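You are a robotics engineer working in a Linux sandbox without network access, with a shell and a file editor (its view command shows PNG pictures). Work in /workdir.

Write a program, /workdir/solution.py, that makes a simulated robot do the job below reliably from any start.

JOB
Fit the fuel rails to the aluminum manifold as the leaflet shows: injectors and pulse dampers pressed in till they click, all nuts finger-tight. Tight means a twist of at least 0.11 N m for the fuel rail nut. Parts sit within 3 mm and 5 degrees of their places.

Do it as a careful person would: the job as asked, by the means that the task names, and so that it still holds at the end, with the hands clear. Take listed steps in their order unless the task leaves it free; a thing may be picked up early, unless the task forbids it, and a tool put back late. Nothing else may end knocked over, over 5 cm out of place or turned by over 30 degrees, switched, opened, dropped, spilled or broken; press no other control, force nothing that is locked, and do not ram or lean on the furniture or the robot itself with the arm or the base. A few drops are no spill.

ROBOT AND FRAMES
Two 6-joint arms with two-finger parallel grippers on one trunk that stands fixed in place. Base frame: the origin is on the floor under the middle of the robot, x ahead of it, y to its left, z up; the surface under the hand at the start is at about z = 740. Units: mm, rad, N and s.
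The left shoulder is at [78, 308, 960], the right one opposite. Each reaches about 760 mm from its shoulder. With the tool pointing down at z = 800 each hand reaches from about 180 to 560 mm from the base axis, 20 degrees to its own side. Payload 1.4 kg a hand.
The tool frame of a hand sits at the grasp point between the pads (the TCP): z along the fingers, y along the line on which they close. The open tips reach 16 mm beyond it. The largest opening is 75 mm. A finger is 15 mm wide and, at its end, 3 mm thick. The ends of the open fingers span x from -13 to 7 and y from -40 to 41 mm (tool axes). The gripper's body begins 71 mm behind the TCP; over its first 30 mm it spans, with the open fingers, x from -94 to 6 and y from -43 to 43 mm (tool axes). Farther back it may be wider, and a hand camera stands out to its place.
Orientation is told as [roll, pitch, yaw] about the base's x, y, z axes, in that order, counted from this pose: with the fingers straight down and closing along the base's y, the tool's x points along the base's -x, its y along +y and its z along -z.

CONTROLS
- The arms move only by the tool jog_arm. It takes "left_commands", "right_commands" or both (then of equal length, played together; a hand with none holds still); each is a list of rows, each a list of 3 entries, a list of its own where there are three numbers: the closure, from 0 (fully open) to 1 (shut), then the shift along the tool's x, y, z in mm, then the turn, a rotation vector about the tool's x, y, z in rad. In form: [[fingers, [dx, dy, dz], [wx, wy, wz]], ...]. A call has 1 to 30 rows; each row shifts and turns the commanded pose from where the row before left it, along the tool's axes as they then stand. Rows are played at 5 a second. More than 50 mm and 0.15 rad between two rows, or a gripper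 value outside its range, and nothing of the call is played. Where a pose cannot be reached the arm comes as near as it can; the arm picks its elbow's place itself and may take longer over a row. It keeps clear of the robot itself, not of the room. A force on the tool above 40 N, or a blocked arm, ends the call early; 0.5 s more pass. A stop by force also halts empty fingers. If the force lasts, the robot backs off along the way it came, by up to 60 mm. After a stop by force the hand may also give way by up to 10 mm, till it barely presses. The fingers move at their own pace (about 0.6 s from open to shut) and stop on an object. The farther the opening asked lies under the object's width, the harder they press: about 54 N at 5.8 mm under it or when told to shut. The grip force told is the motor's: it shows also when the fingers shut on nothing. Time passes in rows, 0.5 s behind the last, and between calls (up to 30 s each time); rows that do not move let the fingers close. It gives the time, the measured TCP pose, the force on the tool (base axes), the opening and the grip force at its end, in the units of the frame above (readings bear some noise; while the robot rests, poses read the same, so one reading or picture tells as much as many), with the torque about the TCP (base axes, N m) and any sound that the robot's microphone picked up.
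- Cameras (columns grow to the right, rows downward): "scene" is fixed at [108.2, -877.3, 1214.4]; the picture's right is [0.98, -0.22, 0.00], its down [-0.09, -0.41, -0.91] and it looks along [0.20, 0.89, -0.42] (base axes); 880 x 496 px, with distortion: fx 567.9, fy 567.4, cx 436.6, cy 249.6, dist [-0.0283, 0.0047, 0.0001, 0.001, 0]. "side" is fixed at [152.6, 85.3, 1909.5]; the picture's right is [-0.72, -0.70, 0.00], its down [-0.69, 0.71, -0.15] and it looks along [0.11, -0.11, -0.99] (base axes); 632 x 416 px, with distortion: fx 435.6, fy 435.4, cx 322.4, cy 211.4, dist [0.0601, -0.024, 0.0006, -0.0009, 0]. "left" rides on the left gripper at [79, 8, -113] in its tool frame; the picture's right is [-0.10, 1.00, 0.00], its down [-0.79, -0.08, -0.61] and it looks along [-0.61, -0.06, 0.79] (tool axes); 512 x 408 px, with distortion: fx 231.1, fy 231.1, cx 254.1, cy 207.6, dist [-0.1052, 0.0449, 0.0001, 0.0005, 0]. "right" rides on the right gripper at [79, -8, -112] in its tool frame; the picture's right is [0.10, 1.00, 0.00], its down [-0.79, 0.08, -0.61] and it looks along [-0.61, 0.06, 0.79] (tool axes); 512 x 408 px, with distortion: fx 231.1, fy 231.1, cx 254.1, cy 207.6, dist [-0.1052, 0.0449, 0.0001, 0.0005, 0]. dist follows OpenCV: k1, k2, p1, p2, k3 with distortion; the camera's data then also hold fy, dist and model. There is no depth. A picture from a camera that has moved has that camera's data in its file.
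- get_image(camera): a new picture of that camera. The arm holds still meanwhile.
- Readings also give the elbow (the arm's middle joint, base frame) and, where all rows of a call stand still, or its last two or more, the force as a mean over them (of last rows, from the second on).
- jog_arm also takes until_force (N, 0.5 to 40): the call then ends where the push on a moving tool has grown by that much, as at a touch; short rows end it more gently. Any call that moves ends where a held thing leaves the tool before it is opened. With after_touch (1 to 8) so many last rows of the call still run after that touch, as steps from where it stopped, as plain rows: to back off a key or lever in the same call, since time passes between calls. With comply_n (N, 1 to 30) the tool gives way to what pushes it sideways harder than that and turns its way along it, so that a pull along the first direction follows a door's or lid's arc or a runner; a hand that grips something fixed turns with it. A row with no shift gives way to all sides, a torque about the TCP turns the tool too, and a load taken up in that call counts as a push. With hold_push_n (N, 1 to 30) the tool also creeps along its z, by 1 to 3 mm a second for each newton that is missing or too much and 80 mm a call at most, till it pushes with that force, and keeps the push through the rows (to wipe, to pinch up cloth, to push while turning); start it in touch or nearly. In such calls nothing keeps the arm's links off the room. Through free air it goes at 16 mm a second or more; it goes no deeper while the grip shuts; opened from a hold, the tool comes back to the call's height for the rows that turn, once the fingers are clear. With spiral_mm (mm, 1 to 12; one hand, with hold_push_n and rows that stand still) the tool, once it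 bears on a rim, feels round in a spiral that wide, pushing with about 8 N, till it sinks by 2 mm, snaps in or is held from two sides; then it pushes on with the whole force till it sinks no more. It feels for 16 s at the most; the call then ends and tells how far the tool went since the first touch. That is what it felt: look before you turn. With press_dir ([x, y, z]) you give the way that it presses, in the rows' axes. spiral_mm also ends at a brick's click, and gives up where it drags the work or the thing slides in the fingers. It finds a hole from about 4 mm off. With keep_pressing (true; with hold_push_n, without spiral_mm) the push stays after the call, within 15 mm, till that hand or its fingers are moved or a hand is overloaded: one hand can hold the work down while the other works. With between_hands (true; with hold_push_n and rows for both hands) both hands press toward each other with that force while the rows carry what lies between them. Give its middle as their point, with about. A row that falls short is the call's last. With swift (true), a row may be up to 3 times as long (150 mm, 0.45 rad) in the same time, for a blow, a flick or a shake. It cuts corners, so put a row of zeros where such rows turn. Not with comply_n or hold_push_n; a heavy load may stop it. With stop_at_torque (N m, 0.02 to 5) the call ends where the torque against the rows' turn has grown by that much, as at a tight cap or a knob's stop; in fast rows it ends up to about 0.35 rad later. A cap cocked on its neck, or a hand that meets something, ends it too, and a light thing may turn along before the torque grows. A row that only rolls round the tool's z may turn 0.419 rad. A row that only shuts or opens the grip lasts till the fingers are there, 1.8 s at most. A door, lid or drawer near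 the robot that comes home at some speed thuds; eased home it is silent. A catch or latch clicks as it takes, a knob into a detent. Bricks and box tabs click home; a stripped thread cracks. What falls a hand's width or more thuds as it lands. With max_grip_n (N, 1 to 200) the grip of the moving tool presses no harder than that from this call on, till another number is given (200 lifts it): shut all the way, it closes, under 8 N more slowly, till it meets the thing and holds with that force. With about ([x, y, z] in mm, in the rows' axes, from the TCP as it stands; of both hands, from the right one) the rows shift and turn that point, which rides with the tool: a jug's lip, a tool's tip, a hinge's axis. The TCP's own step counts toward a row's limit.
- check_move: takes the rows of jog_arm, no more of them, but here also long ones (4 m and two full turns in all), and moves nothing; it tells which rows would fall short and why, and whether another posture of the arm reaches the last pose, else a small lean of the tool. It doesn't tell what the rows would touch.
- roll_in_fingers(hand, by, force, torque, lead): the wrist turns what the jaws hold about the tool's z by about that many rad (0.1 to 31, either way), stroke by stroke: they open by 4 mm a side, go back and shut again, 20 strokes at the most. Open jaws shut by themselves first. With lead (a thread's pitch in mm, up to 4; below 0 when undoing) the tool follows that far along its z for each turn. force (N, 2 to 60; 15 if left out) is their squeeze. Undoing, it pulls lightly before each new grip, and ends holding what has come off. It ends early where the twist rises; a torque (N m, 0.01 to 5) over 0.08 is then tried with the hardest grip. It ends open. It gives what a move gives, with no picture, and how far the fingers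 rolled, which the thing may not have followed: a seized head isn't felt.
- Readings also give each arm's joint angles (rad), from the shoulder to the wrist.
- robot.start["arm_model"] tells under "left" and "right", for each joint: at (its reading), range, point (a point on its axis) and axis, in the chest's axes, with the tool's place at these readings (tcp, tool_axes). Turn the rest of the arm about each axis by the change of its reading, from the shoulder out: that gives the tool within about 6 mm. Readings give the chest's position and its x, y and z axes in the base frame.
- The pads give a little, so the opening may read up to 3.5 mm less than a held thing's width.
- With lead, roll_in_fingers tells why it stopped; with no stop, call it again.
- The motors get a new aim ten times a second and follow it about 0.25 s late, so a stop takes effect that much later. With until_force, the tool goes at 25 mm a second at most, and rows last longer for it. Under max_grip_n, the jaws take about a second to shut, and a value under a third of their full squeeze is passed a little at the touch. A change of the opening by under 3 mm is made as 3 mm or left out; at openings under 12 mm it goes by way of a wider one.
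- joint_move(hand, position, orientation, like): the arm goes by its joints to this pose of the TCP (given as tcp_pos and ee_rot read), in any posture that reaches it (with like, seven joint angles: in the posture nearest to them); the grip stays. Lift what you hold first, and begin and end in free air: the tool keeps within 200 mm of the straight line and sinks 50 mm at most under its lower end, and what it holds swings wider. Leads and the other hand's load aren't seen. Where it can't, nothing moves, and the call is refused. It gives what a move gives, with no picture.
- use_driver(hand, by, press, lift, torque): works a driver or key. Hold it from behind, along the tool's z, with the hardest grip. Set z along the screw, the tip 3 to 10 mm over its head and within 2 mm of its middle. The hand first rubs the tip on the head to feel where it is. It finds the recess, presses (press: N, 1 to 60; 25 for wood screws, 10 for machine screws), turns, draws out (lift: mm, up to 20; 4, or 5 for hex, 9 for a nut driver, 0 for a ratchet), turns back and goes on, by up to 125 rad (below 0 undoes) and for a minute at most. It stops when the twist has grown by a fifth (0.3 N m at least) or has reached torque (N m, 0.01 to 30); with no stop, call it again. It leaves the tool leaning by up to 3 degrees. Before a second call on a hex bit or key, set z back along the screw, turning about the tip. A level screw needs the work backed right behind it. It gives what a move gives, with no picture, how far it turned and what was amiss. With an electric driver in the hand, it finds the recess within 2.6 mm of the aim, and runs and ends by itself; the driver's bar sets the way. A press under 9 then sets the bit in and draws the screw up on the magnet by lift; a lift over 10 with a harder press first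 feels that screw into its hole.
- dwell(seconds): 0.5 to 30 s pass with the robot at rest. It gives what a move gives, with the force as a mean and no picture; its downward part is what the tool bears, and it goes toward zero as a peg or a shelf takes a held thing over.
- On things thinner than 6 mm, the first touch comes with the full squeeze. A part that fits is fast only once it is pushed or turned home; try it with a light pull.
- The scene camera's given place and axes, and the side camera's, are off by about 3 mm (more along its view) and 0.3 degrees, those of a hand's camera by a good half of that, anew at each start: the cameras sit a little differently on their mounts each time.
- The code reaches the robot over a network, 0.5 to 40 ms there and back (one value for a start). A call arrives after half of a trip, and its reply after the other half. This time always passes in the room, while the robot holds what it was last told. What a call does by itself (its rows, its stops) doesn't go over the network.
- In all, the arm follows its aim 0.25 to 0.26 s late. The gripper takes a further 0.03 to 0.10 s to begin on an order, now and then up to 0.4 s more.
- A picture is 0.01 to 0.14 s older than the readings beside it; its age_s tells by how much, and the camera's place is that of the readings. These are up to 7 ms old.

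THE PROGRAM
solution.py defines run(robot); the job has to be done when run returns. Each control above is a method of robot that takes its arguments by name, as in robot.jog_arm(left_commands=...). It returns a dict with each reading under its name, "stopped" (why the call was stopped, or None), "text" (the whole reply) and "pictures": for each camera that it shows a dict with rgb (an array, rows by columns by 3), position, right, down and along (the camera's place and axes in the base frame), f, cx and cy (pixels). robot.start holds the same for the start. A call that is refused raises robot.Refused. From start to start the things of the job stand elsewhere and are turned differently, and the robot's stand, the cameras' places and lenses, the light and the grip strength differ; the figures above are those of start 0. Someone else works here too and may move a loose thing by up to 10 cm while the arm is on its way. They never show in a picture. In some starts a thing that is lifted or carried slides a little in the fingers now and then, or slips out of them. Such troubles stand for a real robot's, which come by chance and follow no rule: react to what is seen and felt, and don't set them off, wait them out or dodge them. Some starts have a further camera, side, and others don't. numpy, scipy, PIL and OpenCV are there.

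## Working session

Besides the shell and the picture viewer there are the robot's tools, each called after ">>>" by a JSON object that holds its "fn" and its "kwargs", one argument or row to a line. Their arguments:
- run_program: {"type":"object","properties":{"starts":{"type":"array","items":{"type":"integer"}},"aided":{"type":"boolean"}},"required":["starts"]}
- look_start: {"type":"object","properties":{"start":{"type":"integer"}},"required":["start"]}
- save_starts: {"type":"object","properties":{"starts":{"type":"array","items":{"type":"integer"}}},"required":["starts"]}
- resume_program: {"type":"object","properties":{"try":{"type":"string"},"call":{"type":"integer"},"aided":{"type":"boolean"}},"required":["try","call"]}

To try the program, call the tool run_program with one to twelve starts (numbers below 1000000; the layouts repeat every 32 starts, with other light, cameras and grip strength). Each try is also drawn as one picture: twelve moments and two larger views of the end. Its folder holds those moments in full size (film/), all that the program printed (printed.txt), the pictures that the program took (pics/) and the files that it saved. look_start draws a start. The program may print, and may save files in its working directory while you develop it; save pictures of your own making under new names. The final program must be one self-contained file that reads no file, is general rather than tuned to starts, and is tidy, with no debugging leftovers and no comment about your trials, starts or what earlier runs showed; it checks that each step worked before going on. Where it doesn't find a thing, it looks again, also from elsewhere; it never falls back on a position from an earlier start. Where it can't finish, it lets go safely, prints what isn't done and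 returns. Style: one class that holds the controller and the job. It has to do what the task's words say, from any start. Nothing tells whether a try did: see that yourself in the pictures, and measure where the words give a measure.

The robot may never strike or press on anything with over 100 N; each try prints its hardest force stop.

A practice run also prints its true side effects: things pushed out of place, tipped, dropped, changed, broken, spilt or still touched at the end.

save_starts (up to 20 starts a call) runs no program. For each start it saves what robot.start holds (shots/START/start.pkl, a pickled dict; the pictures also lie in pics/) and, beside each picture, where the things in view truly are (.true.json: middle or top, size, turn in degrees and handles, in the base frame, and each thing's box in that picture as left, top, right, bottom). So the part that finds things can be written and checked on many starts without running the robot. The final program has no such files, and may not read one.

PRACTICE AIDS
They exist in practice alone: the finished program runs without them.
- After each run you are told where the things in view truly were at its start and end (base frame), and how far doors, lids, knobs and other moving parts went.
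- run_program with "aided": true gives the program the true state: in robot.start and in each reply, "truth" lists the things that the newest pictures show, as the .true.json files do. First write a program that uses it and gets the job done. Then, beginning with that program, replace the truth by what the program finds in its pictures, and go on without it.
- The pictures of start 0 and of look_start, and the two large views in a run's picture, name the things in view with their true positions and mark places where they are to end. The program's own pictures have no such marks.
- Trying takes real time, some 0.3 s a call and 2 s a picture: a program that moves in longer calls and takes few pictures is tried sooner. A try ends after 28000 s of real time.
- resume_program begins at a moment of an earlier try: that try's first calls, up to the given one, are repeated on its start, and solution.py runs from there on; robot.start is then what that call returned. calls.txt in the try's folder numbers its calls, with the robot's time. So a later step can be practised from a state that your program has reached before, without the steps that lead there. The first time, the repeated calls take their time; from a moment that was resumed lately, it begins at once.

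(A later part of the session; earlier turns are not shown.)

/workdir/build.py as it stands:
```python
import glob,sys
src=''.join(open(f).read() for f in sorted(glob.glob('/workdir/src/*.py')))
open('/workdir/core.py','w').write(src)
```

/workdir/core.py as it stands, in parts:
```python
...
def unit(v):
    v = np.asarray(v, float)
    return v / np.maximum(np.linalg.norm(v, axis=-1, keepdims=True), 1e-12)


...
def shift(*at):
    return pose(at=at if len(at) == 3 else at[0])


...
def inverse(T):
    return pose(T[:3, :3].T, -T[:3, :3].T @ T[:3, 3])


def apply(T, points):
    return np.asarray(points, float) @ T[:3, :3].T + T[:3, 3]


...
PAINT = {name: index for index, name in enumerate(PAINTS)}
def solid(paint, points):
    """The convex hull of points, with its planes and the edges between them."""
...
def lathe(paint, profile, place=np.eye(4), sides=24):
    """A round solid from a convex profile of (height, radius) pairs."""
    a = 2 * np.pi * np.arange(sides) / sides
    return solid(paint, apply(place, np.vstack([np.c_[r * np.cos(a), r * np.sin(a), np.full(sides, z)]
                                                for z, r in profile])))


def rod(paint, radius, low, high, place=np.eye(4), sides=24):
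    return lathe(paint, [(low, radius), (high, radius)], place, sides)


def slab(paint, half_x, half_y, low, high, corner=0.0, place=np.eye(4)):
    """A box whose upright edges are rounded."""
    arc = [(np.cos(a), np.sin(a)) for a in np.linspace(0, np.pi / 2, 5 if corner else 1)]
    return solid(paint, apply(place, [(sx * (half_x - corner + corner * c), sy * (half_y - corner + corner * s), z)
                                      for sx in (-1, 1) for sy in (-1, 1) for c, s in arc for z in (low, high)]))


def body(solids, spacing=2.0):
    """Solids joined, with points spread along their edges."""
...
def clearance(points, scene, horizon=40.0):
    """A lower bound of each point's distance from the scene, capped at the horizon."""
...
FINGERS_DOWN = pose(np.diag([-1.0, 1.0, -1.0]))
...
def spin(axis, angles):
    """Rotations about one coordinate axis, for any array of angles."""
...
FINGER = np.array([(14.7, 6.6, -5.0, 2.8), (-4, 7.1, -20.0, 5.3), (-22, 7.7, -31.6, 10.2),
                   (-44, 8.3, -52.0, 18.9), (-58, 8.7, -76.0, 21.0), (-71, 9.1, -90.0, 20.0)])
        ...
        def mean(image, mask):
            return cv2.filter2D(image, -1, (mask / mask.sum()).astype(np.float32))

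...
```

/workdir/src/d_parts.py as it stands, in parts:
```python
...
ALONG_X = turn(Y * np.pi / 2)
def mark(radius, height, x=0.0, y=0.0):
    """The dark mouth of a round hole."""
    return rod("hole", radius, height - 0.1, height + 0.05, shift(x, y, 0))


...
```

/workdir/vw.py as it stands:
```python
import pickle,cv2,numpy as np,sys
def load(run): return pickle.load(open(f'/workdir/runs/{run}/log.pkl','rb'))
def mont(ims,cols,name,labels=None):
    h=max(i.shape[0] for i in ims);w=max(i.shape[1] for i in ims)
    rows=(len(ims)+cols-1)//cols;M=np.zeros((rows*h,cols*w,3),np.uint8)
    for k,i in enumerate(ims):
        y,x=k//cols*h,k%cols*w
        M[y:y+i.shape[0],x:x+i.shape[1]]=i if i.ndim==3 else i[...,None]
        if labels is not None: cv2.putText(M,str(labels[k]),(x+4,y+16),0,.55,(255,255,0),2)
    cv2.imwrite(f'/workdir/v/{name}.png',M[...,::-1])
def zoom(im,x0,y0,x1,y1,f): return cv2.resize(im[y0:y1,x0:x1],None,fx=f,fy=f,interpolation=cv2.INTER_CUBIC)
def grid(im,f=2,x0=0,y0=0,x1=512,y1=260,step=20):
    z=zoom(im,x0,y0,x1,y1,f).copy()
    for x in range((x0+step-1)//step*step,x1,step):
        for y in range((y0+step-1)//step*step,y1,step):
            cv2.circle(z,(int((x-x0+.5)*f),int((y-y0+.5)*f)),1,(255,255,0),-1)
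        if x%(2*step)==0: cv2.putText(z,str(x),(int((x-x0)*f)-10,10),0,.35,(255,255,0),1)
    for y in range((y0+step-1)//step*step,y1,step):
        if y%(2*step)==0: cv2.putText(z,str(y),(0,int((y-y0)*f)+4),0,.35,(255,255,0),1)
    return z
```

View /workdir/v/a.png

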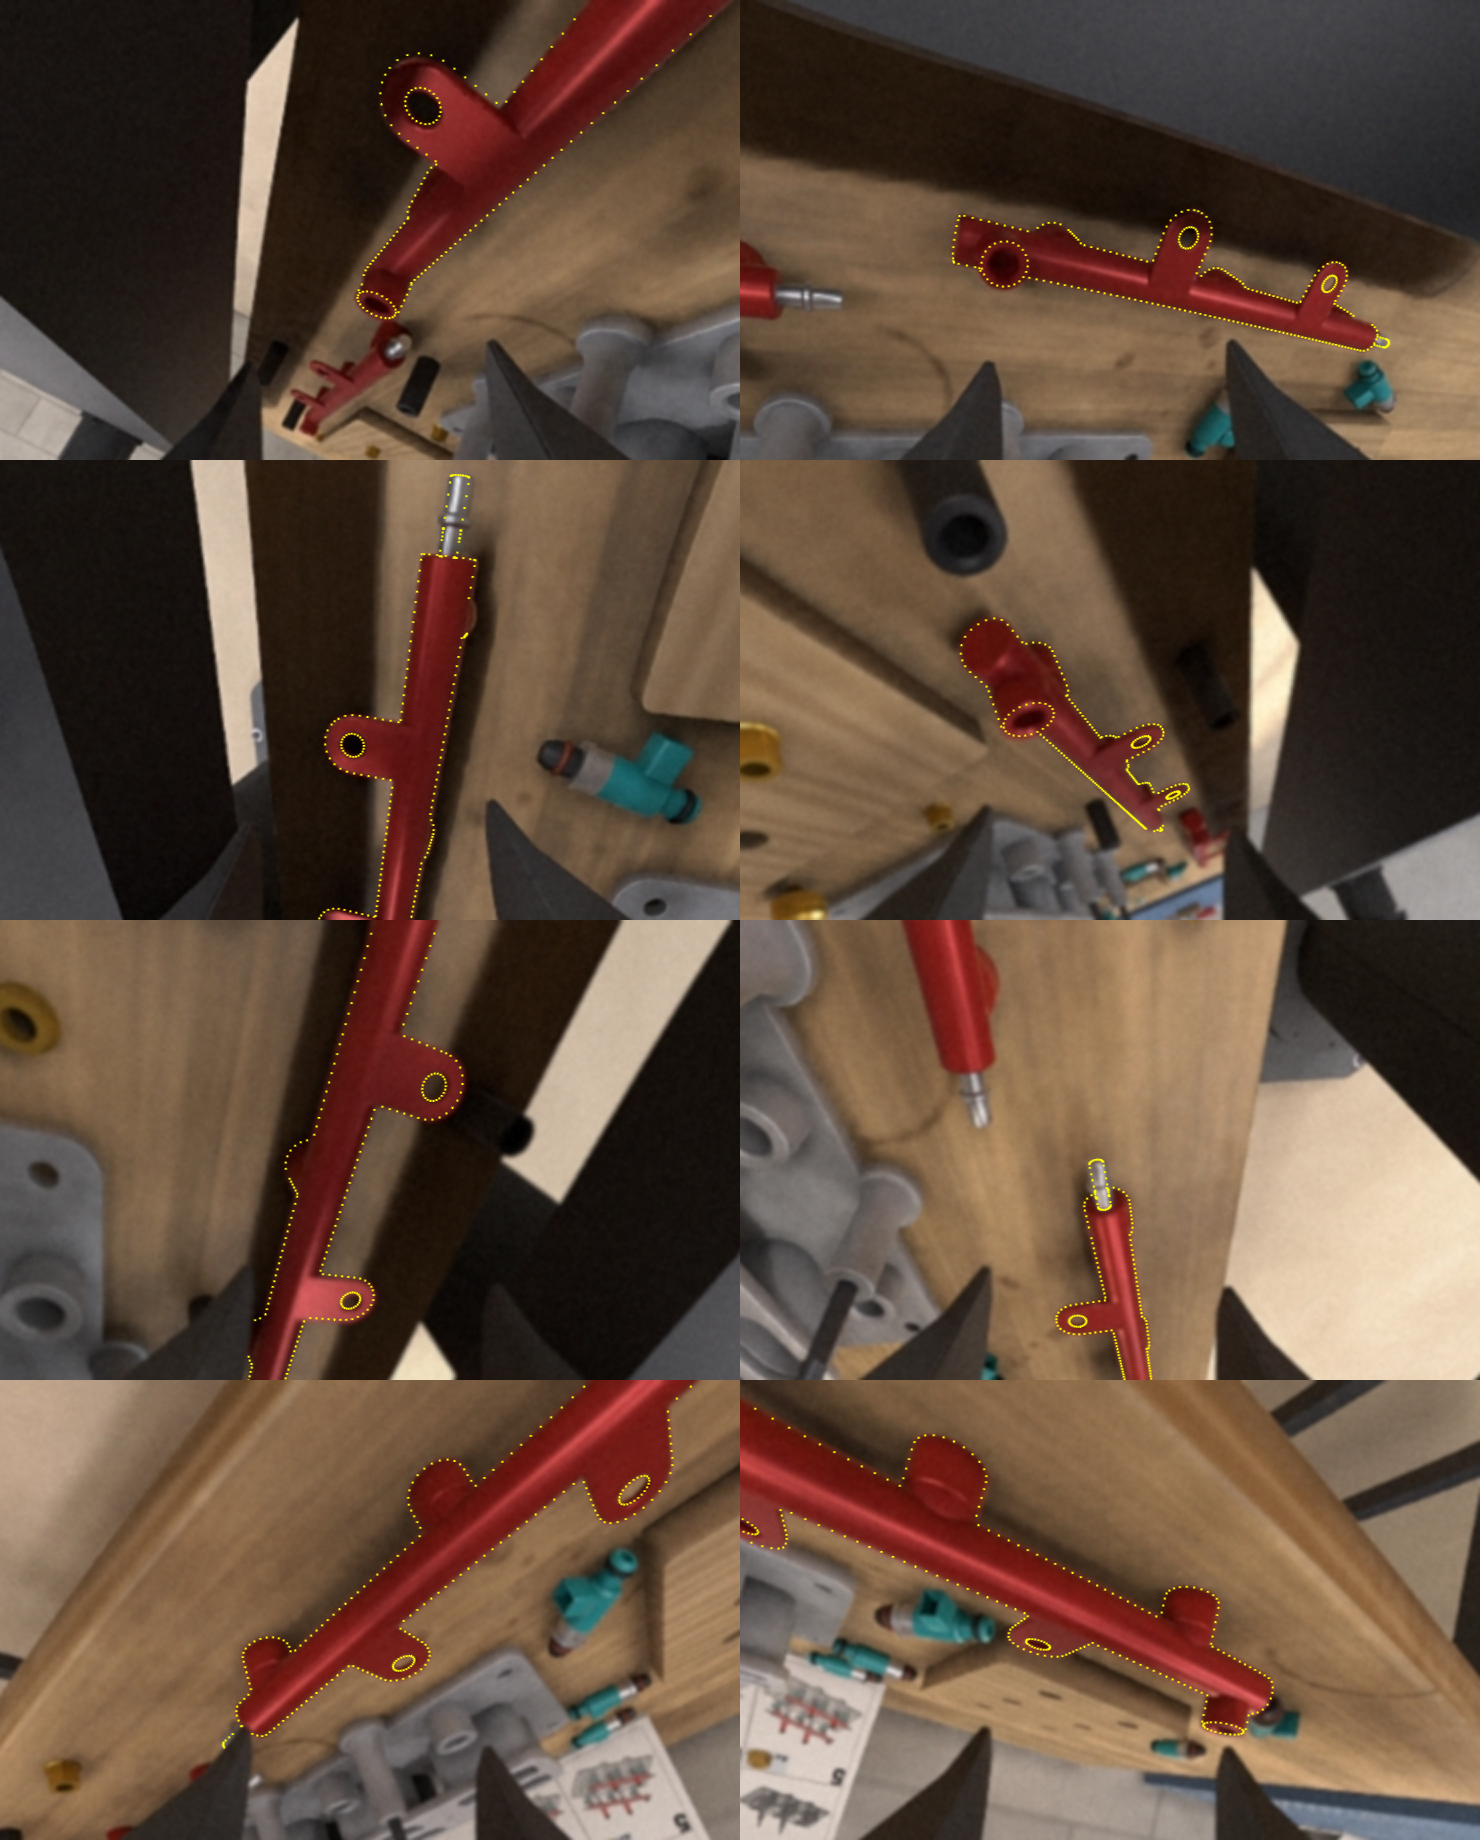

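```bash
cd /workdir; cat >> src/d_parts.py <<'E'


def injector_shape():
    plug = [(x, y, z) for x in (6, 20.7) for y in (-6.1, 6.1) for z in (37, 48.6)]
    return body([lathe("black", [(0, 3.7), (3.2, 5.8), (14.4, 5.8)]),
                 lathe("seal", [(6.4, 5.8), (7.2, 6.9), (9.1, 6.9), (9.9, 5.8)]),
                 rod("steel", 9.3, 14.4, 17.2), rod("steel", 8.2, 17.2, 25.4),
                 lathe("teal", [(25.4, 8.2), (48.5, 8.2), (49.5, 7.2)]), rod("teal", 5.2, 49.5, 56),
                 lathe("black", [(55.9, 6.0), (56.8, 6.9), (58.8, 6.9), (59.7, 6.0)]),
                 lathe("teal", [(59.7, 6.4), (62, 6.4), (64, 4.5)]), solid("teal", plug)], 1.5)


def spacer_shape():
    return body([lathe("black", [(0, 7.1), (0.6, 7.6), (36.4, 7.6), (37, 7.1)]),
                 mark(4.2, 37), rod("hole", 4.2, -0.05, 0.1)], 1.5)


def rail_shape():
    axis = shift(0, 0, 22.7) @ ALONG_X
    solids = [rod("red", 8.25, -107.7, 132.2, axis), rod("red", 8.6, 28, 41.8, shift(118, 0, 0)),
              rod("steel", 3.0, -128.5, -107.7, axis, 12)]
    solids += [lathe("red", [(0, 9.2), (1.2, 10.1), (14, 10.1), (17, 7)], shift(x, 0, 0)) for x in (-90, 0, 90)]
    for x in (-45, 45):
        eye, root = rod("red", 10.8, 28.3, 30.9, shift(x, -24, 0)), slab("red", 10.8, 1, 28.3, 30.9, 0, shift(x, -2, 0))
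        solids += [solid("red", np.vstack([eye.corners, root.corners])), mark(4.4, 30.9, x, -24)]
    return body(solids, 2.5)


def nut_shape(sides=6, radius=7.55):
    return body([lathe("brass", [(0, 8.1), (1.3, 8.1), (3.2, 6.5)]),
                 lathe("brass", [(1, radius), (10, radius), (10.8, radius - 0.8)], sides=sides),
                 mark(3.3, 10.8), rod("hole", 3.3, -0.05, 0.1)], 1.0)


def damper_shape():
    return body([lathe("brass", [(0, 3), (1.3, 4.1), (9.9, 4.1)]),
                 lathe("brass", [(9.9, 12.7), (11.2, 15), (17.5, 15.2), (23.9, 14.8), (27, 12.2)])], 1.5)


def inside_pad(points):
    """How far inside the outline of a finger's face these points lie, in the tool's axes."""
    x, z = points[..., 0], points[..., 2]
    return np.minimum.reduce([FINGER[0, 0] - z, FINGER[0, 1] - x, z + 60,
                              0.8 * (x - np.interp(-z, -FINGER[:, 0], FINGER[:, 2]))])


def grasps_of(shape, lines, leans, give=0.45):
    """Tool poses in a part's axes that pinch it well, with their widths and demerits.

    Each line is a frame whose y is a way to close through its origin; the tool leans about that y.
    """
    found = []
    for line, lean, bite in itertools.product(lines, np.radians(leans), ((-2, 0, 2), (0, 0, 7), (1, 0, 11))):
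        T = line @ spin(1, lean) @ FINGERS_DOWN @ shift(np.negative(bite))
        points = apply(inverse(T), shape.points[shape.paints != PAINT["hole"]])
        depth = inside_pad(points)
        if depth.max() < 3 or points[np.abs(points[:, 1]) < 45, 2].min() < -55:
            continue
        faces, contacts = [], []
        for way in (-1, 1):
            out = way * points[:, 1]
            faces.append(out[depth > -1.2].max())
            contacts.append(np.flatnonzero((depth > 0) & (out > faces[-1] - give)))
        if min(map(len, contacts)) < 1:
            continue
        spots = [points[rows][:, ::2] for rows in contacts]
        lengths = [np.hypot(*np.ptp(s, axis=0)) for s in spots]
        hold = min(depth[rows].max() for rows in contacts)
        askew = np.maximum(spots[0].min(0), spots[1].min(0)) - np.minimum(spots[0].max(0), spots[1].max(0))
        if hold > 2.4 and askew.max() < 0.3 and sum(faces) < 45:
            found.append((T @ shift(0, (faces[1] - faces[0]) / 2, 0), sum(faces),
                          2 / hold + 4 / (min(lengths) + 2) + 0.002 * np.hypot(*spots[0].mean(0) - [0, 6]) ** 2))
    return [np.array(column) for column in zip(*found)]


def kind_of(name, count, shape, paint, rests, area, grasps, balls, round_=True):
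    """A kind of part; rests are the ways in its own axes that may point up as it lies."""
    painted = body([s for s in shape.solids if s.paint == PAINT[paint]], 99)
    points = np.random.default_rng(0).uniform(painted.corners.min(0), painted.corners.max(0), (6000, 3))
    depth = clearance(points, [(painted, np.eye(4))])
    return Record(name=name, count=count, shape=shape, paint=paint, rests=unit(rests), area=area, round=round_,
                  spots=points[(depth < -0.5) & (depth > -2)][:90], grasps=grasps[0], widths=grasps[1],
                  demerits=grasps[2], balls=np.array(balls, float))


def rings(heights):
    return [shift(0, 0, z) @ spin(2, a) for z in heights for a in SPINS]


SPINS = np.radians(np.arange(0, 360, 15))
STEEP = [0, 12, 24, 33, 40, 45, 50, 57, 66, 78, 90]
LEANS = sorted({way * lean for lean in STEEP for way in (-1, 1)})
ALL_ROUND = sorted({half + lean for lean in LEANS for half in (0, 180)} - {270})


def part_kinds():
    injector, spacer, rail, nut, damper = injector_shape(), spacer_shape(), rail_shape(), nut_shape(), damper_shape()
    tube = [shift(x, 0, 22.7) @ spin(0, np.radians(tilt)) @ spin(2, half) for x in (-68, -20, 0, 20, 68)
            for tilt in range(-48, 49, 8) for half in (0, np.pi)]
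    return [
        kind_of("injector", 6, injector, "teal", [(-0.16, 1, -0.02), (-0.16, -1, -0.02)], 550,
                grasps_of(injector, rings((30, 42.8)), LEANS),
                [(0, 0, z, 8) for z in range(8, 60, 8)] + [(14, 0, 43, 8)], False),
        kind_of("spacer", 4, spacer, "black", [Z, X], 300, grasps_of(spacer, rings((18.5, 28)), LEANS),
                [(0, 0, z, 7.6) for z in (7.6, 15, 22, 29.4)]),
        kind_of("rail", 2, rail, "red", [Z], 3000, grasps_of(rail, tube, (-40, -28, -14, 0, 14, 28, 40)),
                [(x, 0, 22.7, 9) for x in range(-122, 130, 13)] + [(x, 0, 10, 10) for x in (-90, 0, 90)]
                + [(x, -26, 29.6, 9) for x in (-45, 45)] + [(118, 0, 34, 9)], False),
        kind_of("nut", 4, nut, "brass", [Z, -Z, (0.866, 0.5, 0.17)], 150,
                grasps_of(nut_shape(24, 7.1), rings((3.5, 7.3, 9.5)), ALL_ROUND, 1.1), [(0, 0, 5.4, 8)]),
        kind_of("damper", 2, damper, "brass", [Z, -Z, X], 600, grasps_of(damper, rings((17.5,)), ALL_ROUND),
                [(0, 0, 17, 15), (0, 0, 4, 4)]),
    ]
E
export OMP_NUM_THREADS=1; python - <<'E'
from dev import *
t=time.time();K=part_kinds();print(time.time()-t)
for k in K:
    print(k.name,len(k.grasps),np.unique(k.widths.round(),return_counts=True),np.percentile(k.demerits,[0,25,50,75,100]))
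k=K[3];G=k.grasps;m=np.abs(G[:,1,1]-1)<1e-6
for g,w,d in zip(G[m],k.widths[m],k.demerits[m]): print(round(np.degrees(np.arctan2(-g[0,2],-g[2,2]))),apply(inverse(g),[0,0,7])[::2].round(),round(w,1),round(d,1),end=' | ')
print()
k=K[0];G=k.grasps;m=np.abs(G[:,0,1]-1)<1e-6
for g,w,d in zip(G[m],k.widths[m],k.demerits[m]): print(round(np.degrees(np.arctan2(g[1,2],-g[2,2]))),apply(inverse(g),[0,0,42.8])[::2].round(),round(w,1),round(d,1),end=' | ')
E
```

```text
3.083810329437256
injector 1280 (array([16., 17., 24., 27., 29., 30.]), array([338,  52,   8,  58, 440, 384])) [0.31 0.48 0.58 0.7  1.88]
spacer 3024 (array([15.]), array([3024])) [0.33 0.4  0.44 0.48 0.66]
rail 631 (array([16., 17., 20.]), array([590,  35,   6])) [0.4  0.46 0.51 0.67 3.1 ]
nut 8640 (array([14., 15., 16.]), array([ 336,  120, 8184])) [0.44 0.51 0.59 0.67 1.05]
damper 2880 (array([30.]), array([2880])) [0.45 0.49 0.51 0.62 0.76]
-90 [-6.  2.] 16.2 0.5 | -90 [-4.  7.] 16.2 0.5 | -90 [-2. 11.] 16.2 0.8 | -78 [-5.  1.] 16.2 0.5 | -78 [-3.  6.] 16.2 0.5 | -78 [-2. 10.] 16.2 0.8 | -66 [-5.  1.] 16.2 0.5 | -66 [-3.  6.] 16.2 0.5 | -66 [-2. 10.] 16.2 0.7 | -57 [-5.  0.] 16.2 0.5 | -57 [-3.  5.] 16.2 0.5 | -57 [-2.  9.] 16.2 0.7 | -50 [-5. -0.] 16.2 0.5 | -50 [-3.  5.] 16.2 0.5 | -50 [-2.  9.] 16.2 0.6 | -45 [-4. -0.] 16.2 0.5 | -45 [-2.  5.] 16.2 0.5 | -45 [-1.  9.] 16.2 0.6 | -40 [-4. -1.] 16.2 0.5 | -40 [-2.  4.] 16.2 0.5 | -40 [-1.  8.] 16.2 0.6 | -33 [-4. -1.] 16.2 0.4 | -33 [-2.  4.] 16.2 0.5 | -33 [-1.  8.] 16.2 0.6 | -24 [-3. -1.] 16.2 0.5 | -24 [-1.  4.] 16.2 0.5 | -24 [-0.  8.] 16.2 0.6 | -12 [-3. -1.] 16.2 0.5 | -12 [-1.  4.] 16.2 0.5 | -12 [0. 8.] 16.2 0.6 | 0 [-2. -2.] 16.2 0.5 | 0 [0. 4.] 16.2 0.6 | 0 [1. 8.] 16.2 0.7 | 12 [-1. -1.] 16.2 0.5 | 12 [1. 4.] 16.2 0.6 | 12 [2. 8.] 16.2 0.7 | 24 [-1.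 -1.] 16.2 0.5 | 24 [1. 4.] 16.2 0.6 | 24 [2. 8.] 16.2 0.8 | 33 [-0. -1.] 16.2 0.5 | 33 [2. 4.] 16.2 0.5 | 33 [3. 8.] 16.2 0.8 | 40 [ 0. -1.] 16.2 0.5 | 40 [2. 4.] 16.2 0.5 | 40 [3. 8.] 16.2 0.8 | 45 [ 0. -0.] 16.2 0.5 | 45 [2. 5.] 16.2 0.5 | 45 [3. 9.] 16.2 0.8 | 50 [ 1. -0.] 16.2 0.5 | 50 [3. 5.] 16.2 0.5 | 50 [4. 9.] 16.2 0.7 | 57 [1. 0.] 16.2 0.5 | 57 [3. 5.] 16.2 0.5 | 57 [4. 9.] 16.2 0.7 | 66 [1. 1.] 16.2 0.5 | 66 [3. 6.] 16.2 0.5 | 66 [ 4. 10.] 16.2 0.7 | 78 [1. 1.] 16.2 0.5 | 78 [3. 6.] 16.2 0.5 | 78 [ 4. 10.] 16.2 0.6 | 90 [2. 2.] 16.2 0.5 | 90 [4. 7.] 16.2 0.5 | 90 [ 4. 11.] 16.2 0.6 | 102 [1. 3.] 16.2 0.5 | 102 [3. 8.] 16.2 0.5 | 102 [ 4. 12.] 16.2 0.6 | 114 [1. 3.] 16.2 0.5 | 114 [3. 8.] 16.2 0.5 | 114 [ 4. 12.] 16.2 0.6 | 123 [1. 4.] 16.2 0.5 | 123 [3. 9.] 16.2 0.5 | 123 [ 4. 13.] 16.2 0.6 | 130 [1. 4.] 16.2 0.5 | 130 [3. 9.] 16.2 0.5 | 130 [ 4. 13.] 16.2 0.6 | 135 [0. 4.] 16.2 0.5 | 135 [2. 9.] 16.2 0.5 | 135 [ 3. 13.] 16.2 0.6 | 140 [0. 5.] 16.2 0.5 | 140 [ 2. 10.] 16.2 0.5 | 140 [ 3. 14.] 16.2 0.6 | 147 [-0.  5.] 16.2 0.5 | 147 [ 2. 10.] 16.2 0.5 | 147 [ 3. 14.] 16.2 0.6 | 156 [-1.  5.] 16.2 0.5 | 156 [ 1. 10.] 16.2 0.5 | 156 [ 2. 14.] 16.2 0.6 | 168 [-1.  5.] 16.2 0.5 | 168 [ 1. 10.] 16.2 0.5 | 168 [ 2. 14.] 16.2 0.6 | 180 [-2.  6.] 16.2 0.5 | 180 [ 0. 10.] 16.2 0.5 | 180 [ 1. 14.] 16.2 0.6 | -168 [-3.  5.] 16.2 0.5 | -168 [-1. 10.] 16.2 0.5 | -168 [ 0. 14.] 16.2 0.6 | -156 [-3.  5.] 16.2 0.5 | -156 [-1. 10.] 16.2 0.5 | -156 [-0. 14.] 16.2 0.6 | -147 [-4.  5.] 16.2 0.5 | -147 [-2. 10.] 16.2 0.5 | -147 [-1. 14.] 16.2 0.6 | -140 [-4.  5.] 16.2 0.5 | -140 [-2. 10.] 16.2 0.5 | -140 [-1. 14.] 16.2 0.6 | -135 [-4.  4.] 16.2 0.5 | -135 [-2.  9.] 16.2 0.5 | -135 [-1. 13.] 16.2 0.6 | -130 [-5.  4.] 16.2 0.5 | -130 [-3.  9.] 16.2 0.5 | -130 [-2. 13.] 16.2 0.6 | -123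 [-5.  4.] 16.2 0.5 | -123 [-3.  9.] 16.2 0.5 | -123 [-2. 13.] 16.2 0.7 | -114 [-5.  3.] 16.2 0.5 | -114 [-3.  8.] 16.2 0.5 | -114 [-2. 12.] 16.2 0.7 | -102 [-5.  3.] 16.2 0.5 | -102 [-3.  8.] 16.2 0.5 | -102 [-2. 12.] 16.2 0.7 | -90 [-2.  2.] 16.2 0.5 | -90 [0. 7.] 16.2 0.6 | -90 [ 1. 11.] 16.2 0.9 | -78 [-2.  2.] 16.2 0.5 | -78 [0. 7.] 16.2 0.6 | -78 [ 1. 11.] 16.2 0.9 | -66 [-2.  2.] 16.2 0.5 | -66 [0. 7.] 16.2 0.6 | -66 [ 1. 11.] 16.2 0.8 | -57 [-2.  2.] 16.2 0.5 | -57 [0. 7.] 16.2 0.6 | -57 [ 1. 11.] 16.2 0.8 | -50 [-2.  2.] 16.2 0.4 | -50 [0. 7.] 16.2 0.6 | -50 [ 1. 11.] 16.2 0.8 | -45 [-2.  2.] 16.2 0.4 | -45 [0. 7.] 16.2 0.6 | -45 [ 1. 11.] 16.2 0.8 | -40 [-2.  2.] 16.2 0.5 | -40 [0. 7.] 16.2 0.6 | -40 [ 1. 11.] 16.2 0.8 | -33 [-2.  2.] 16.2 0.4 | -33 [0. 7.] 16.2 0.6 | -33 [ 1. 11.] 16.1 0.7 | -24 [-2.  2.] 16.2 0.5 | -24 [0. 7.] 16.2 0.6 | -24 [ 1. 11.] 15.8 0.7 | -12 [-2.  2.] 16.2 0.5 | -12 [0. 7.] 16.2 0.6 | -12 [ 1. 11.] 14.2 0.6 | 0 [-2.  2.] 16.2 0.5 | 0 [0. 7.] 16.2 0.6 | 0 [ 1. 11.] 14.2 0.7 | 12 [-2.  2.] 16.2 0.5 | 12 [-0.  7.] 16.2 0.6 | 12 [ 1. 11.] 14.2 0.6 | 24 [-2.  2.] 16.2 0.5 | 24 [-0.  7.] 16.2 0.6 | 24 [ 1. 11.] 15.8 0.7 | 33 [-2.  2.] 16.2 0.5 | 33 [-0.  7.] 16.2 0.6 | 33 [ 1. 11.] 16.1 0.8 | 40 [-2.  2.] 16.2 0.5 | 40 [-0.  7.] 16.2 0.6 | 40 [ 1. 11.] 16.2 0.8 | 45 [-2.  2.] 16.2 0.5 | 45 [-0.  7.] 16.2 0.6 | 45 [ 1. 11.] 16.2 0.8 | 50 [-2.  2.] 16.2 0.5 | 50 [-0.  7.] 16.2 0.6 | 50 [ 1. 11.] 16.2 0.8 | 57 [-2.  2.] 16.2 0.5 | 57 [-0.  7.] 16.2 0.6 | 57 [ 1. 11.] 16.2 0.8 | 66 [-2.  2.] 16.2 0.6 | 66 [-0.  7.] 16.2 0.6 | 66 [ 1. 11.] 16.2 0.9 | 78 [-2.  2.] 16.2 0.6 | 78 [-0.  7.] 16.2 0.6 | 78 [ 1. 11.] 16.2 0.9 | 90 [-2.  2.] 16.2 0.6 | 90 [-0.  7.] 16.2 0.6 | 90 [ 1. 11.] 16.2 0.8 | 102 [-2.  2.] 16.2 0.6 | 102 [-0.  7.] 16.2 0.6 | 102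 [ 1. 11.] 16.2 0.6 | 114 [-2.  2.] 16.2 0.6 | 114 [-0.  7.] 16.2 0.5 | 114 [ 1. 11.] 16.2 0.6 | 123 [-2.  2.] 16.2 0.6 | 123 [-0.  7.] 16.2 0.5 | 123 [ 1. 11.] 16.2 0.5 | 130 [-2.  2.] 16.2 0.6 | 130 [-0.  7.] 16.2 0.5 | 130 [ 1. 11.] 16.2 0.5 | 135 [-2.  2.] 16.2 0.6 | 135 [-0.  7.] 16.2 0.5 | 135 [ 1. 11.] 16.2 0.5 | 140 [-2.  2.] 16.2 0.6 | 140 [-0.  7.] 16.2 0.5 | 140 [ 1. 11.] 16.2 0.5 | 147 [-2.  2.] 16.2 0.6 | 147 [-0.  7.] 16.2 0.5 | 147 [ 1. 11.] 16.2 0.5 | 156 [-2.  2.] 16.2 0.6 | 156 [-0.  7.] 16.2 0.5 | 156 [ 1. 11.] 16.2 0.5 | 168 [-2.  2.] 16.2 0.6 | 168 [-0.  7.] 16.2 0.5 | 168 [ 1. 11.] 16.2 0.5 | 180 [-2.  2.] 16.2 0.6 | 180 [-0.  7.] 16.2 0.5 | 180 [ 1. 11.] 16.2 0.5 | -168 [-2.  2.] 16.2 0.6 | -168 [0. 7.] 16.2 0.5 | -168 [ 1. 11.] 16.2 0.5 | -156 [-2.  2.] 16.2 0.6 | -156 [0. 7.] 16.2 0.6 | -156 [ 1. 11.] 16.2 0.6 | -147 [-2.  2.] 16.2 0.6 | -147 [0. 7.] 16.2 0.6 | -147 [ 1. 11.] 16.2 0.7 | -140 [-2.  2.] 16.2 0.6 | -140 [0. 7.] 16.2 0.6 | -140 [ 1. 11.] 16.2 0.7 | -135 [-2.  2.] 16.2 0.6 | -135 [0. 7.] 16.2 0.6 | -135 [ 1. 11.] 16.2 0.8 | -130 [-2.  2.] 16.2 0.6 | -130 [0. 7.] 16.2 0.6 | -130 [ 1. 11.] 16.2 0.8 | -123 [-2.  2.] 16.2 0.6 | -123 [0. 7.] 16.2 0.6 | -123 [ 1. 11.] 16.2 0.8 | -114 [-2.  2.] 16.2 0.6 | -114 [0. 7.] 16.2 0.6 | -114 [ 1. 11.] 16.2 0.8 | -102 [-2.  2.] 16.2 0.5 | -102 [0. 7.] 16.2 0.6 | -102 [ 1. 11.] 16.2 0.9 | -90 [0. 2.] 16.2 0.6 | -90 [2. 7.] 14.6 0.6 | -90 [ 4. 11.] 14.2 0.7 | -78 [0. 3.] 16.2 0.6 | -78 [2. 8.] 15.8 0.7 | -78 [ 3. 12.] 14.2 0.7 | -66 [0. 3.] 16.2 0.5 | -66 [2. 8.] 16.2 0.6 | -66 [ 3. 12.] 14.6 0.8 | -57 [0. 3.] 16.2 0.5 | -57 [2. 8.] 16.2 0.7 | -57 [ 3. 12.] 15.7 0.9 | -50 [-0.  4.] 16.2 0.5 | -50 [2. 9.] 16.2 0.7 | -50 [ 3. 13.] 16.1 1.0 | -45 [-0.  4.] 16.2 0.5 | -45 [2. 9.] 16.2 0.7 | -45 [ 3. 13.] 14.2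 0.8 | -40 [-0.  4.] 16.2 0.5 | -40 [2. 9.] 16.2 0.7 | -40 [ 3. 13.] 15.1 0.8 | -33 [-1.  4.] 16.2 0.5 | -33 [1. 9.] 16.2 0.7 | -33 [ 2. 13.] 14.2 0.8 | -24 [-1.  4.] 16.2 0.5 | -24 [1. 9.] 16.2 0.7 | -24 [ 2. 13.] 14.2 0.8 | -12 [-1.  4.] 16.2 0.5 | -12 [1. 9.] 16.2 0.7 | -12 [ 2. 13.] 14.2 0.8 | 0 [-2.  4.] 16.2 0.5 | 0 [ 0. 10.] 16.2 0.7 | 0 [ 1. 14.] 14.2 0.9 | 12 [-3.  4.] 16.2 0.5 | 12 [-1.  9.] 16.2 0.7 | 12 [ 0. 13.] 14.2 0.8 | 24 [-3.  4.] 16.2 0.5 | 24 [-1.  9.] 16.2 0.7 | 24 [-0. 13.] 14.2 0.8 | 33 [-3.  4.] 16.2 0.5 | 33 [-1.  9.] 16.2 0.7 | 33 [-0. 13.] 14.2 0.7 | 40 [-4.  4.] 16.2 0.6 | 40 [-2.  9.] 16.2 0.7 | 40 [-1. 13.] 15.2 0.8 | 45 [-4.  4.] 16.2 0.6 | 45 [-2.  9.] 16.2 0.7 | 45 [-1. 13.] 15.8 0.9 | 50 [-4.  4.] 16.2 0.6 | 50 [-2.  9.] 16.2 0.7 | 50 [-1. 13.] 16.1 1.0 | 57 [-4.  3.] 16.2 0.6 | 57 [-2.  8.] 16.2 0.6 | 57 [-1. 12.] 16.2 1.0 | 66 [-4.  3.] 16.2 0.6 | 66 [-2.  8.] 16.2 0.6 | 66 [-1. 12.] 16.1 0.9 | 78 [-4.  3.] 16.2 0.6 | 78 [-2.  8.] 16.2 0.6 | 78 [-1. 12.] 16.2 0.9 | 90 [-4.  2.] 16.2 0.7 | 90 [-2.  7.] 16.2 0.6 | 90 [-2. 11.] 16.2 0.9 | 102 [-4.  1.] 16.2 0.7 | 102 [-2.  6.] 16.2 0.6 | 102 [-1. 10.] 16.2 0.8 | 114 [-4.  1.] 16.2 0.7 | 114 [-2.  6.] 16.2 0.6 | 114 [-1. 10.] 16.2 0.6 | 123 [-4.  1.] 16.2 0.7 | 123 [-2.  6.] 16.2 0.5 | 123 [-1. 10.] 16.2 0.5 | 130 [-4.  0.] 16.2 0.7 | 130 [-2.  5.] 16.2 0.5 | 130 [-1.  9.] 16.2 0.5 | 135 [-4.  0.] 16.2 0.7 | 135 [-2.  5.] 16.2 0.5 | 135 [-1.  9.] 16.2 0.5 | 140 [-4.  0.] 16.2 0.7 | 140 [-2.  5.] 16.2 0.5 | 140 [-1.  9.] 16.2 0.5 | 147 [-3. -0.] 16.2 0.7 | 147 [-1.  5.] 16.2 0.5 | 147 [-0.  9.] 16.2 0.5 | 156 [-3. -0.] 16.2 0.7 | 156 [-1.  5.] 16.2 0.5 | 156 [-0.  9.] 16.2 0.5 | 168 [-3. -0.] 16.2 0.7 | 168 [-1.  5.] 16.2 0.5 | 168 [0. 9.] 16.2 0.5 | 180 [-2. -0.] 16.2 0.7 | 180 [-0.  4.] 16.2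 0.5 | 180 [1. 8.] 16.2 0.5 | -168 [-1. -0.] 16.2 0.7 | -168 [1. 5.] 16.2 0.6 | -168 [2. 9.] 16.2 0.5 | -156 [-1. -0.] 16.2 0.7 | -156 [1. 5.] 16.2 0.6 | -156 [2. 9.] 16.2 0.6 | -147 [-1. -0.] 16.2 0.7 | -147 [1. 5.] 16.2 0.6 | -147 [2. 9.] 16.2 0.8 | -140 [-0.  0.] 16.2 0.7 | -140 [2. 5.] 16.2 0.6 | -140 [3. 9.] 16.2 0.8 | -135 [-0.  0.] 16.2 0.7 | -135 [2. 5.] 16.2 0.6 | -135 [3. 9.] 16.2 0.8 | -130 [-0.  0.] 16.2 0.7 | -130 [2. 5.] 16.2 0.6 | -130 [3. 9.] 16.2 0.8 | -123 [0. 1.] 16.2 0.6 | -123 [2. 6.] 16.2 0.6 | -123 [ 3. 10.] 16.1 0.8 | -114 [0. 1.] 16.2 0.6 | -114 [2. 6.] 16.2 0.6 | -114 [ 3. 10.] 15.2 0.8 | -102 [0. 1.] 16.2 0.6 | -102 [2. 6.] 15.8 0.7 | -102 [ 3. 10.] 14.2 0.7 | 
-90 [-15.   2.] 28.9 0.5 | -90 [-13.   7.] 28.9 0.6 | -90 [-12.  11.] 28.9 0.8 | -78 [-15.  -1.] 28.9 0.5 | -78 [-13.   4.] 28.9 0.5 | -78 [-12.   8.] 28.9 0.6 | -66 [-14.  -3.] 28.9 0.5 | -66 [-12.   2.] 28.9 0.4 | -66 [-11.   6.] 28.9 0.5 | -57 [-11.   0.] 28.9 0.4 | -57 [-10.   4.] 28.9 0.5 | -50 [-10.  -1.] 28.9 0.4 | -50 [-9.  3.] 28.9 0.5 | -45 [-9. -2.] 28.9 0.4 | -45 [-8.  2.] 28.9 0.4 | -40 [-8. -3.] 28.9 0.4 | -40 [-7.  1.] 28.9 0.4 | -33 [-7. -4.] 28.9 0.4 | -33 [-6.  0.] 28.9 0.4 | -24 [-5. -5.] 28.9 0.3 | -24 [-4. -1.] 28.9 0.4 | -12 [-3. -6.] 28.9 0.4 | -12 [-2. -2.] 28.9 0.4 | 0 [ 0. -6.] 28.9 0.5 | 0 [ 1. -2.] 28.9 0.5 | 12 [ 3. -6.] 28.9 0.5 | 12 [ 4. -2.] 28.9 0.5 | 24 [ 5. -5.] 28.9 0.5 | 24 [ 6. -1.] 28.9 0.6 | 33 [ 7. -4.] 28.9 0.5 | 33 [8. 0.] 28.9 0.6 | 40 [ 6. -8.] 28.9 0.5 | 40 [ 8. -3.] 28.9 0.6 | 40 [9. 1.] 28.9 0.7 | 45 [ 7. -7.] 28.9 0.5 | 45 [ 9. -2.] 28.9 0.6 | 45 [10.  2.] 28.9 0.8 | 50 [ 8. -6.] 28.9 0.6 | 50 [10. -1.] 28.9 0.8 | 50 [11.  3.] 28.9 1.0 | 57 [ 9. -5.] 28.9 0.7 | 57 [11.  0.] 28.9 0.9 | 57 [12.  4.] 28.9 1.3 | 66 [10. -3.] 29.0 0.8 | -90 [-2.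  2.] 28.9 0.5 | -90 [0. 7.] 28.9 0.5 | -90 [ 1. 11.] 28.9 0.7 | -78 [-2.  2.] 28.9 0.5 | -78 [0. 7.] 28.9 0.5 | -78 [ 1. 11.] 28.9 0.6 | -66 [-2.  2.] 28.9 0.4 | -66 [0. 7.] 28.9 0.5 | -66 [ 1. 11.] 28.9 0.6 | -57 [-2.  2.] 28.9 0.4 | -57 [0. 7.] 28.9 0.4 | -57 [ 1. 11.] 28.9 0.6 | -50 [-2.  2.] 28.9 0.4 | -50 [0. 7.] 28.9 0.4 | -50 [ 1. 11.] 28.9 0.5 | -45 [-2.  2.] 28.9 0.4 | -45 [0. 7.] 28.9 0.4 | -45 [ 1. 11.] 28.9 0.5 | -40 [-2.  2.] 28.9 0.4 | -40 [-0.  7.] 28.9 0.4 | -40 [ 1. 11.] 28.9 0.6 | -33 [-2.  2.] 28.9 0.4 | -33 [0. 7.] 28.9 0.4 | -33 [ 1. 11.] 28.9 0.5 | -24 [-2.  2.] 28.9 0.4 | -24 [0. 7.] 28.9 0.4 | -24 [ 1. 11.] 28.9 0.6 | -12 [-2.  2.] 28.9 0.4 | -12 [0. 7.] 28.9 0.5 | -12 [ 1. 11.] 28.9 0.6 | 0 [-2.  2.] 28.9 0.4 | 0 [0. 7.] 28.9 0.5 | 0 [ 1. 11.] 28.9 0.6 | 12 [-2.  2.] 28.9 0.4 | 12 [0. 7.] 28.9 0.5 | 12 [ 1. 11.] 28.9 0.6 | 24 [-2.  2.] 28.9 0.4 | 24 [0. 7.] 28.9 0.5 | 24 [ 1. 11.] 28.9 0.6 | 33 [-2.  2.] 28.9 0.4 | 33 [0. 7.] 28.9 0.5 | 33 [ 1. 11.] 28.9 0.6 | 40 [-2.  2.] 28.9 0.4 | 40 [0. 7.] 28.9 0.5 | 40 [ 1. 11.] 28.9 0.6 | 45 [-2.  2.] 28.9 0.4 | 45 [0. 7.] 28.9 0.5 | 45 [ 1. 11.] 28.9 0.6 | 50 [-2.  2.] 28.9 0.4 | 50 [0. 7.] 28.9 0.5 | 50 [ 1. 11.] 28.9 0.6 | 57 [-2.  2.] 28.9 0.4 | 57 [0. 7.] 28.9 0.5 | 57 [ 1. 11.] 28.9 0.6 | 66 [-2.  2.] 28.9 0.4 | 66 [0. 7.] 28.9 0.5 | 66 [ 1. 11.] 28.9 0.6 | 78 [-2.  2.] 28.9 0.5 | 78 [0. 7.] 28.9 0.5 | 78 [ 1. 11.] 28.9 0.6 | 90 [-2.  2.] 28.9 0.5 | 90 [0. 7.] 28.9 0.5 | 90 [ 1. 11.] 28.9 0.6 | 
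```

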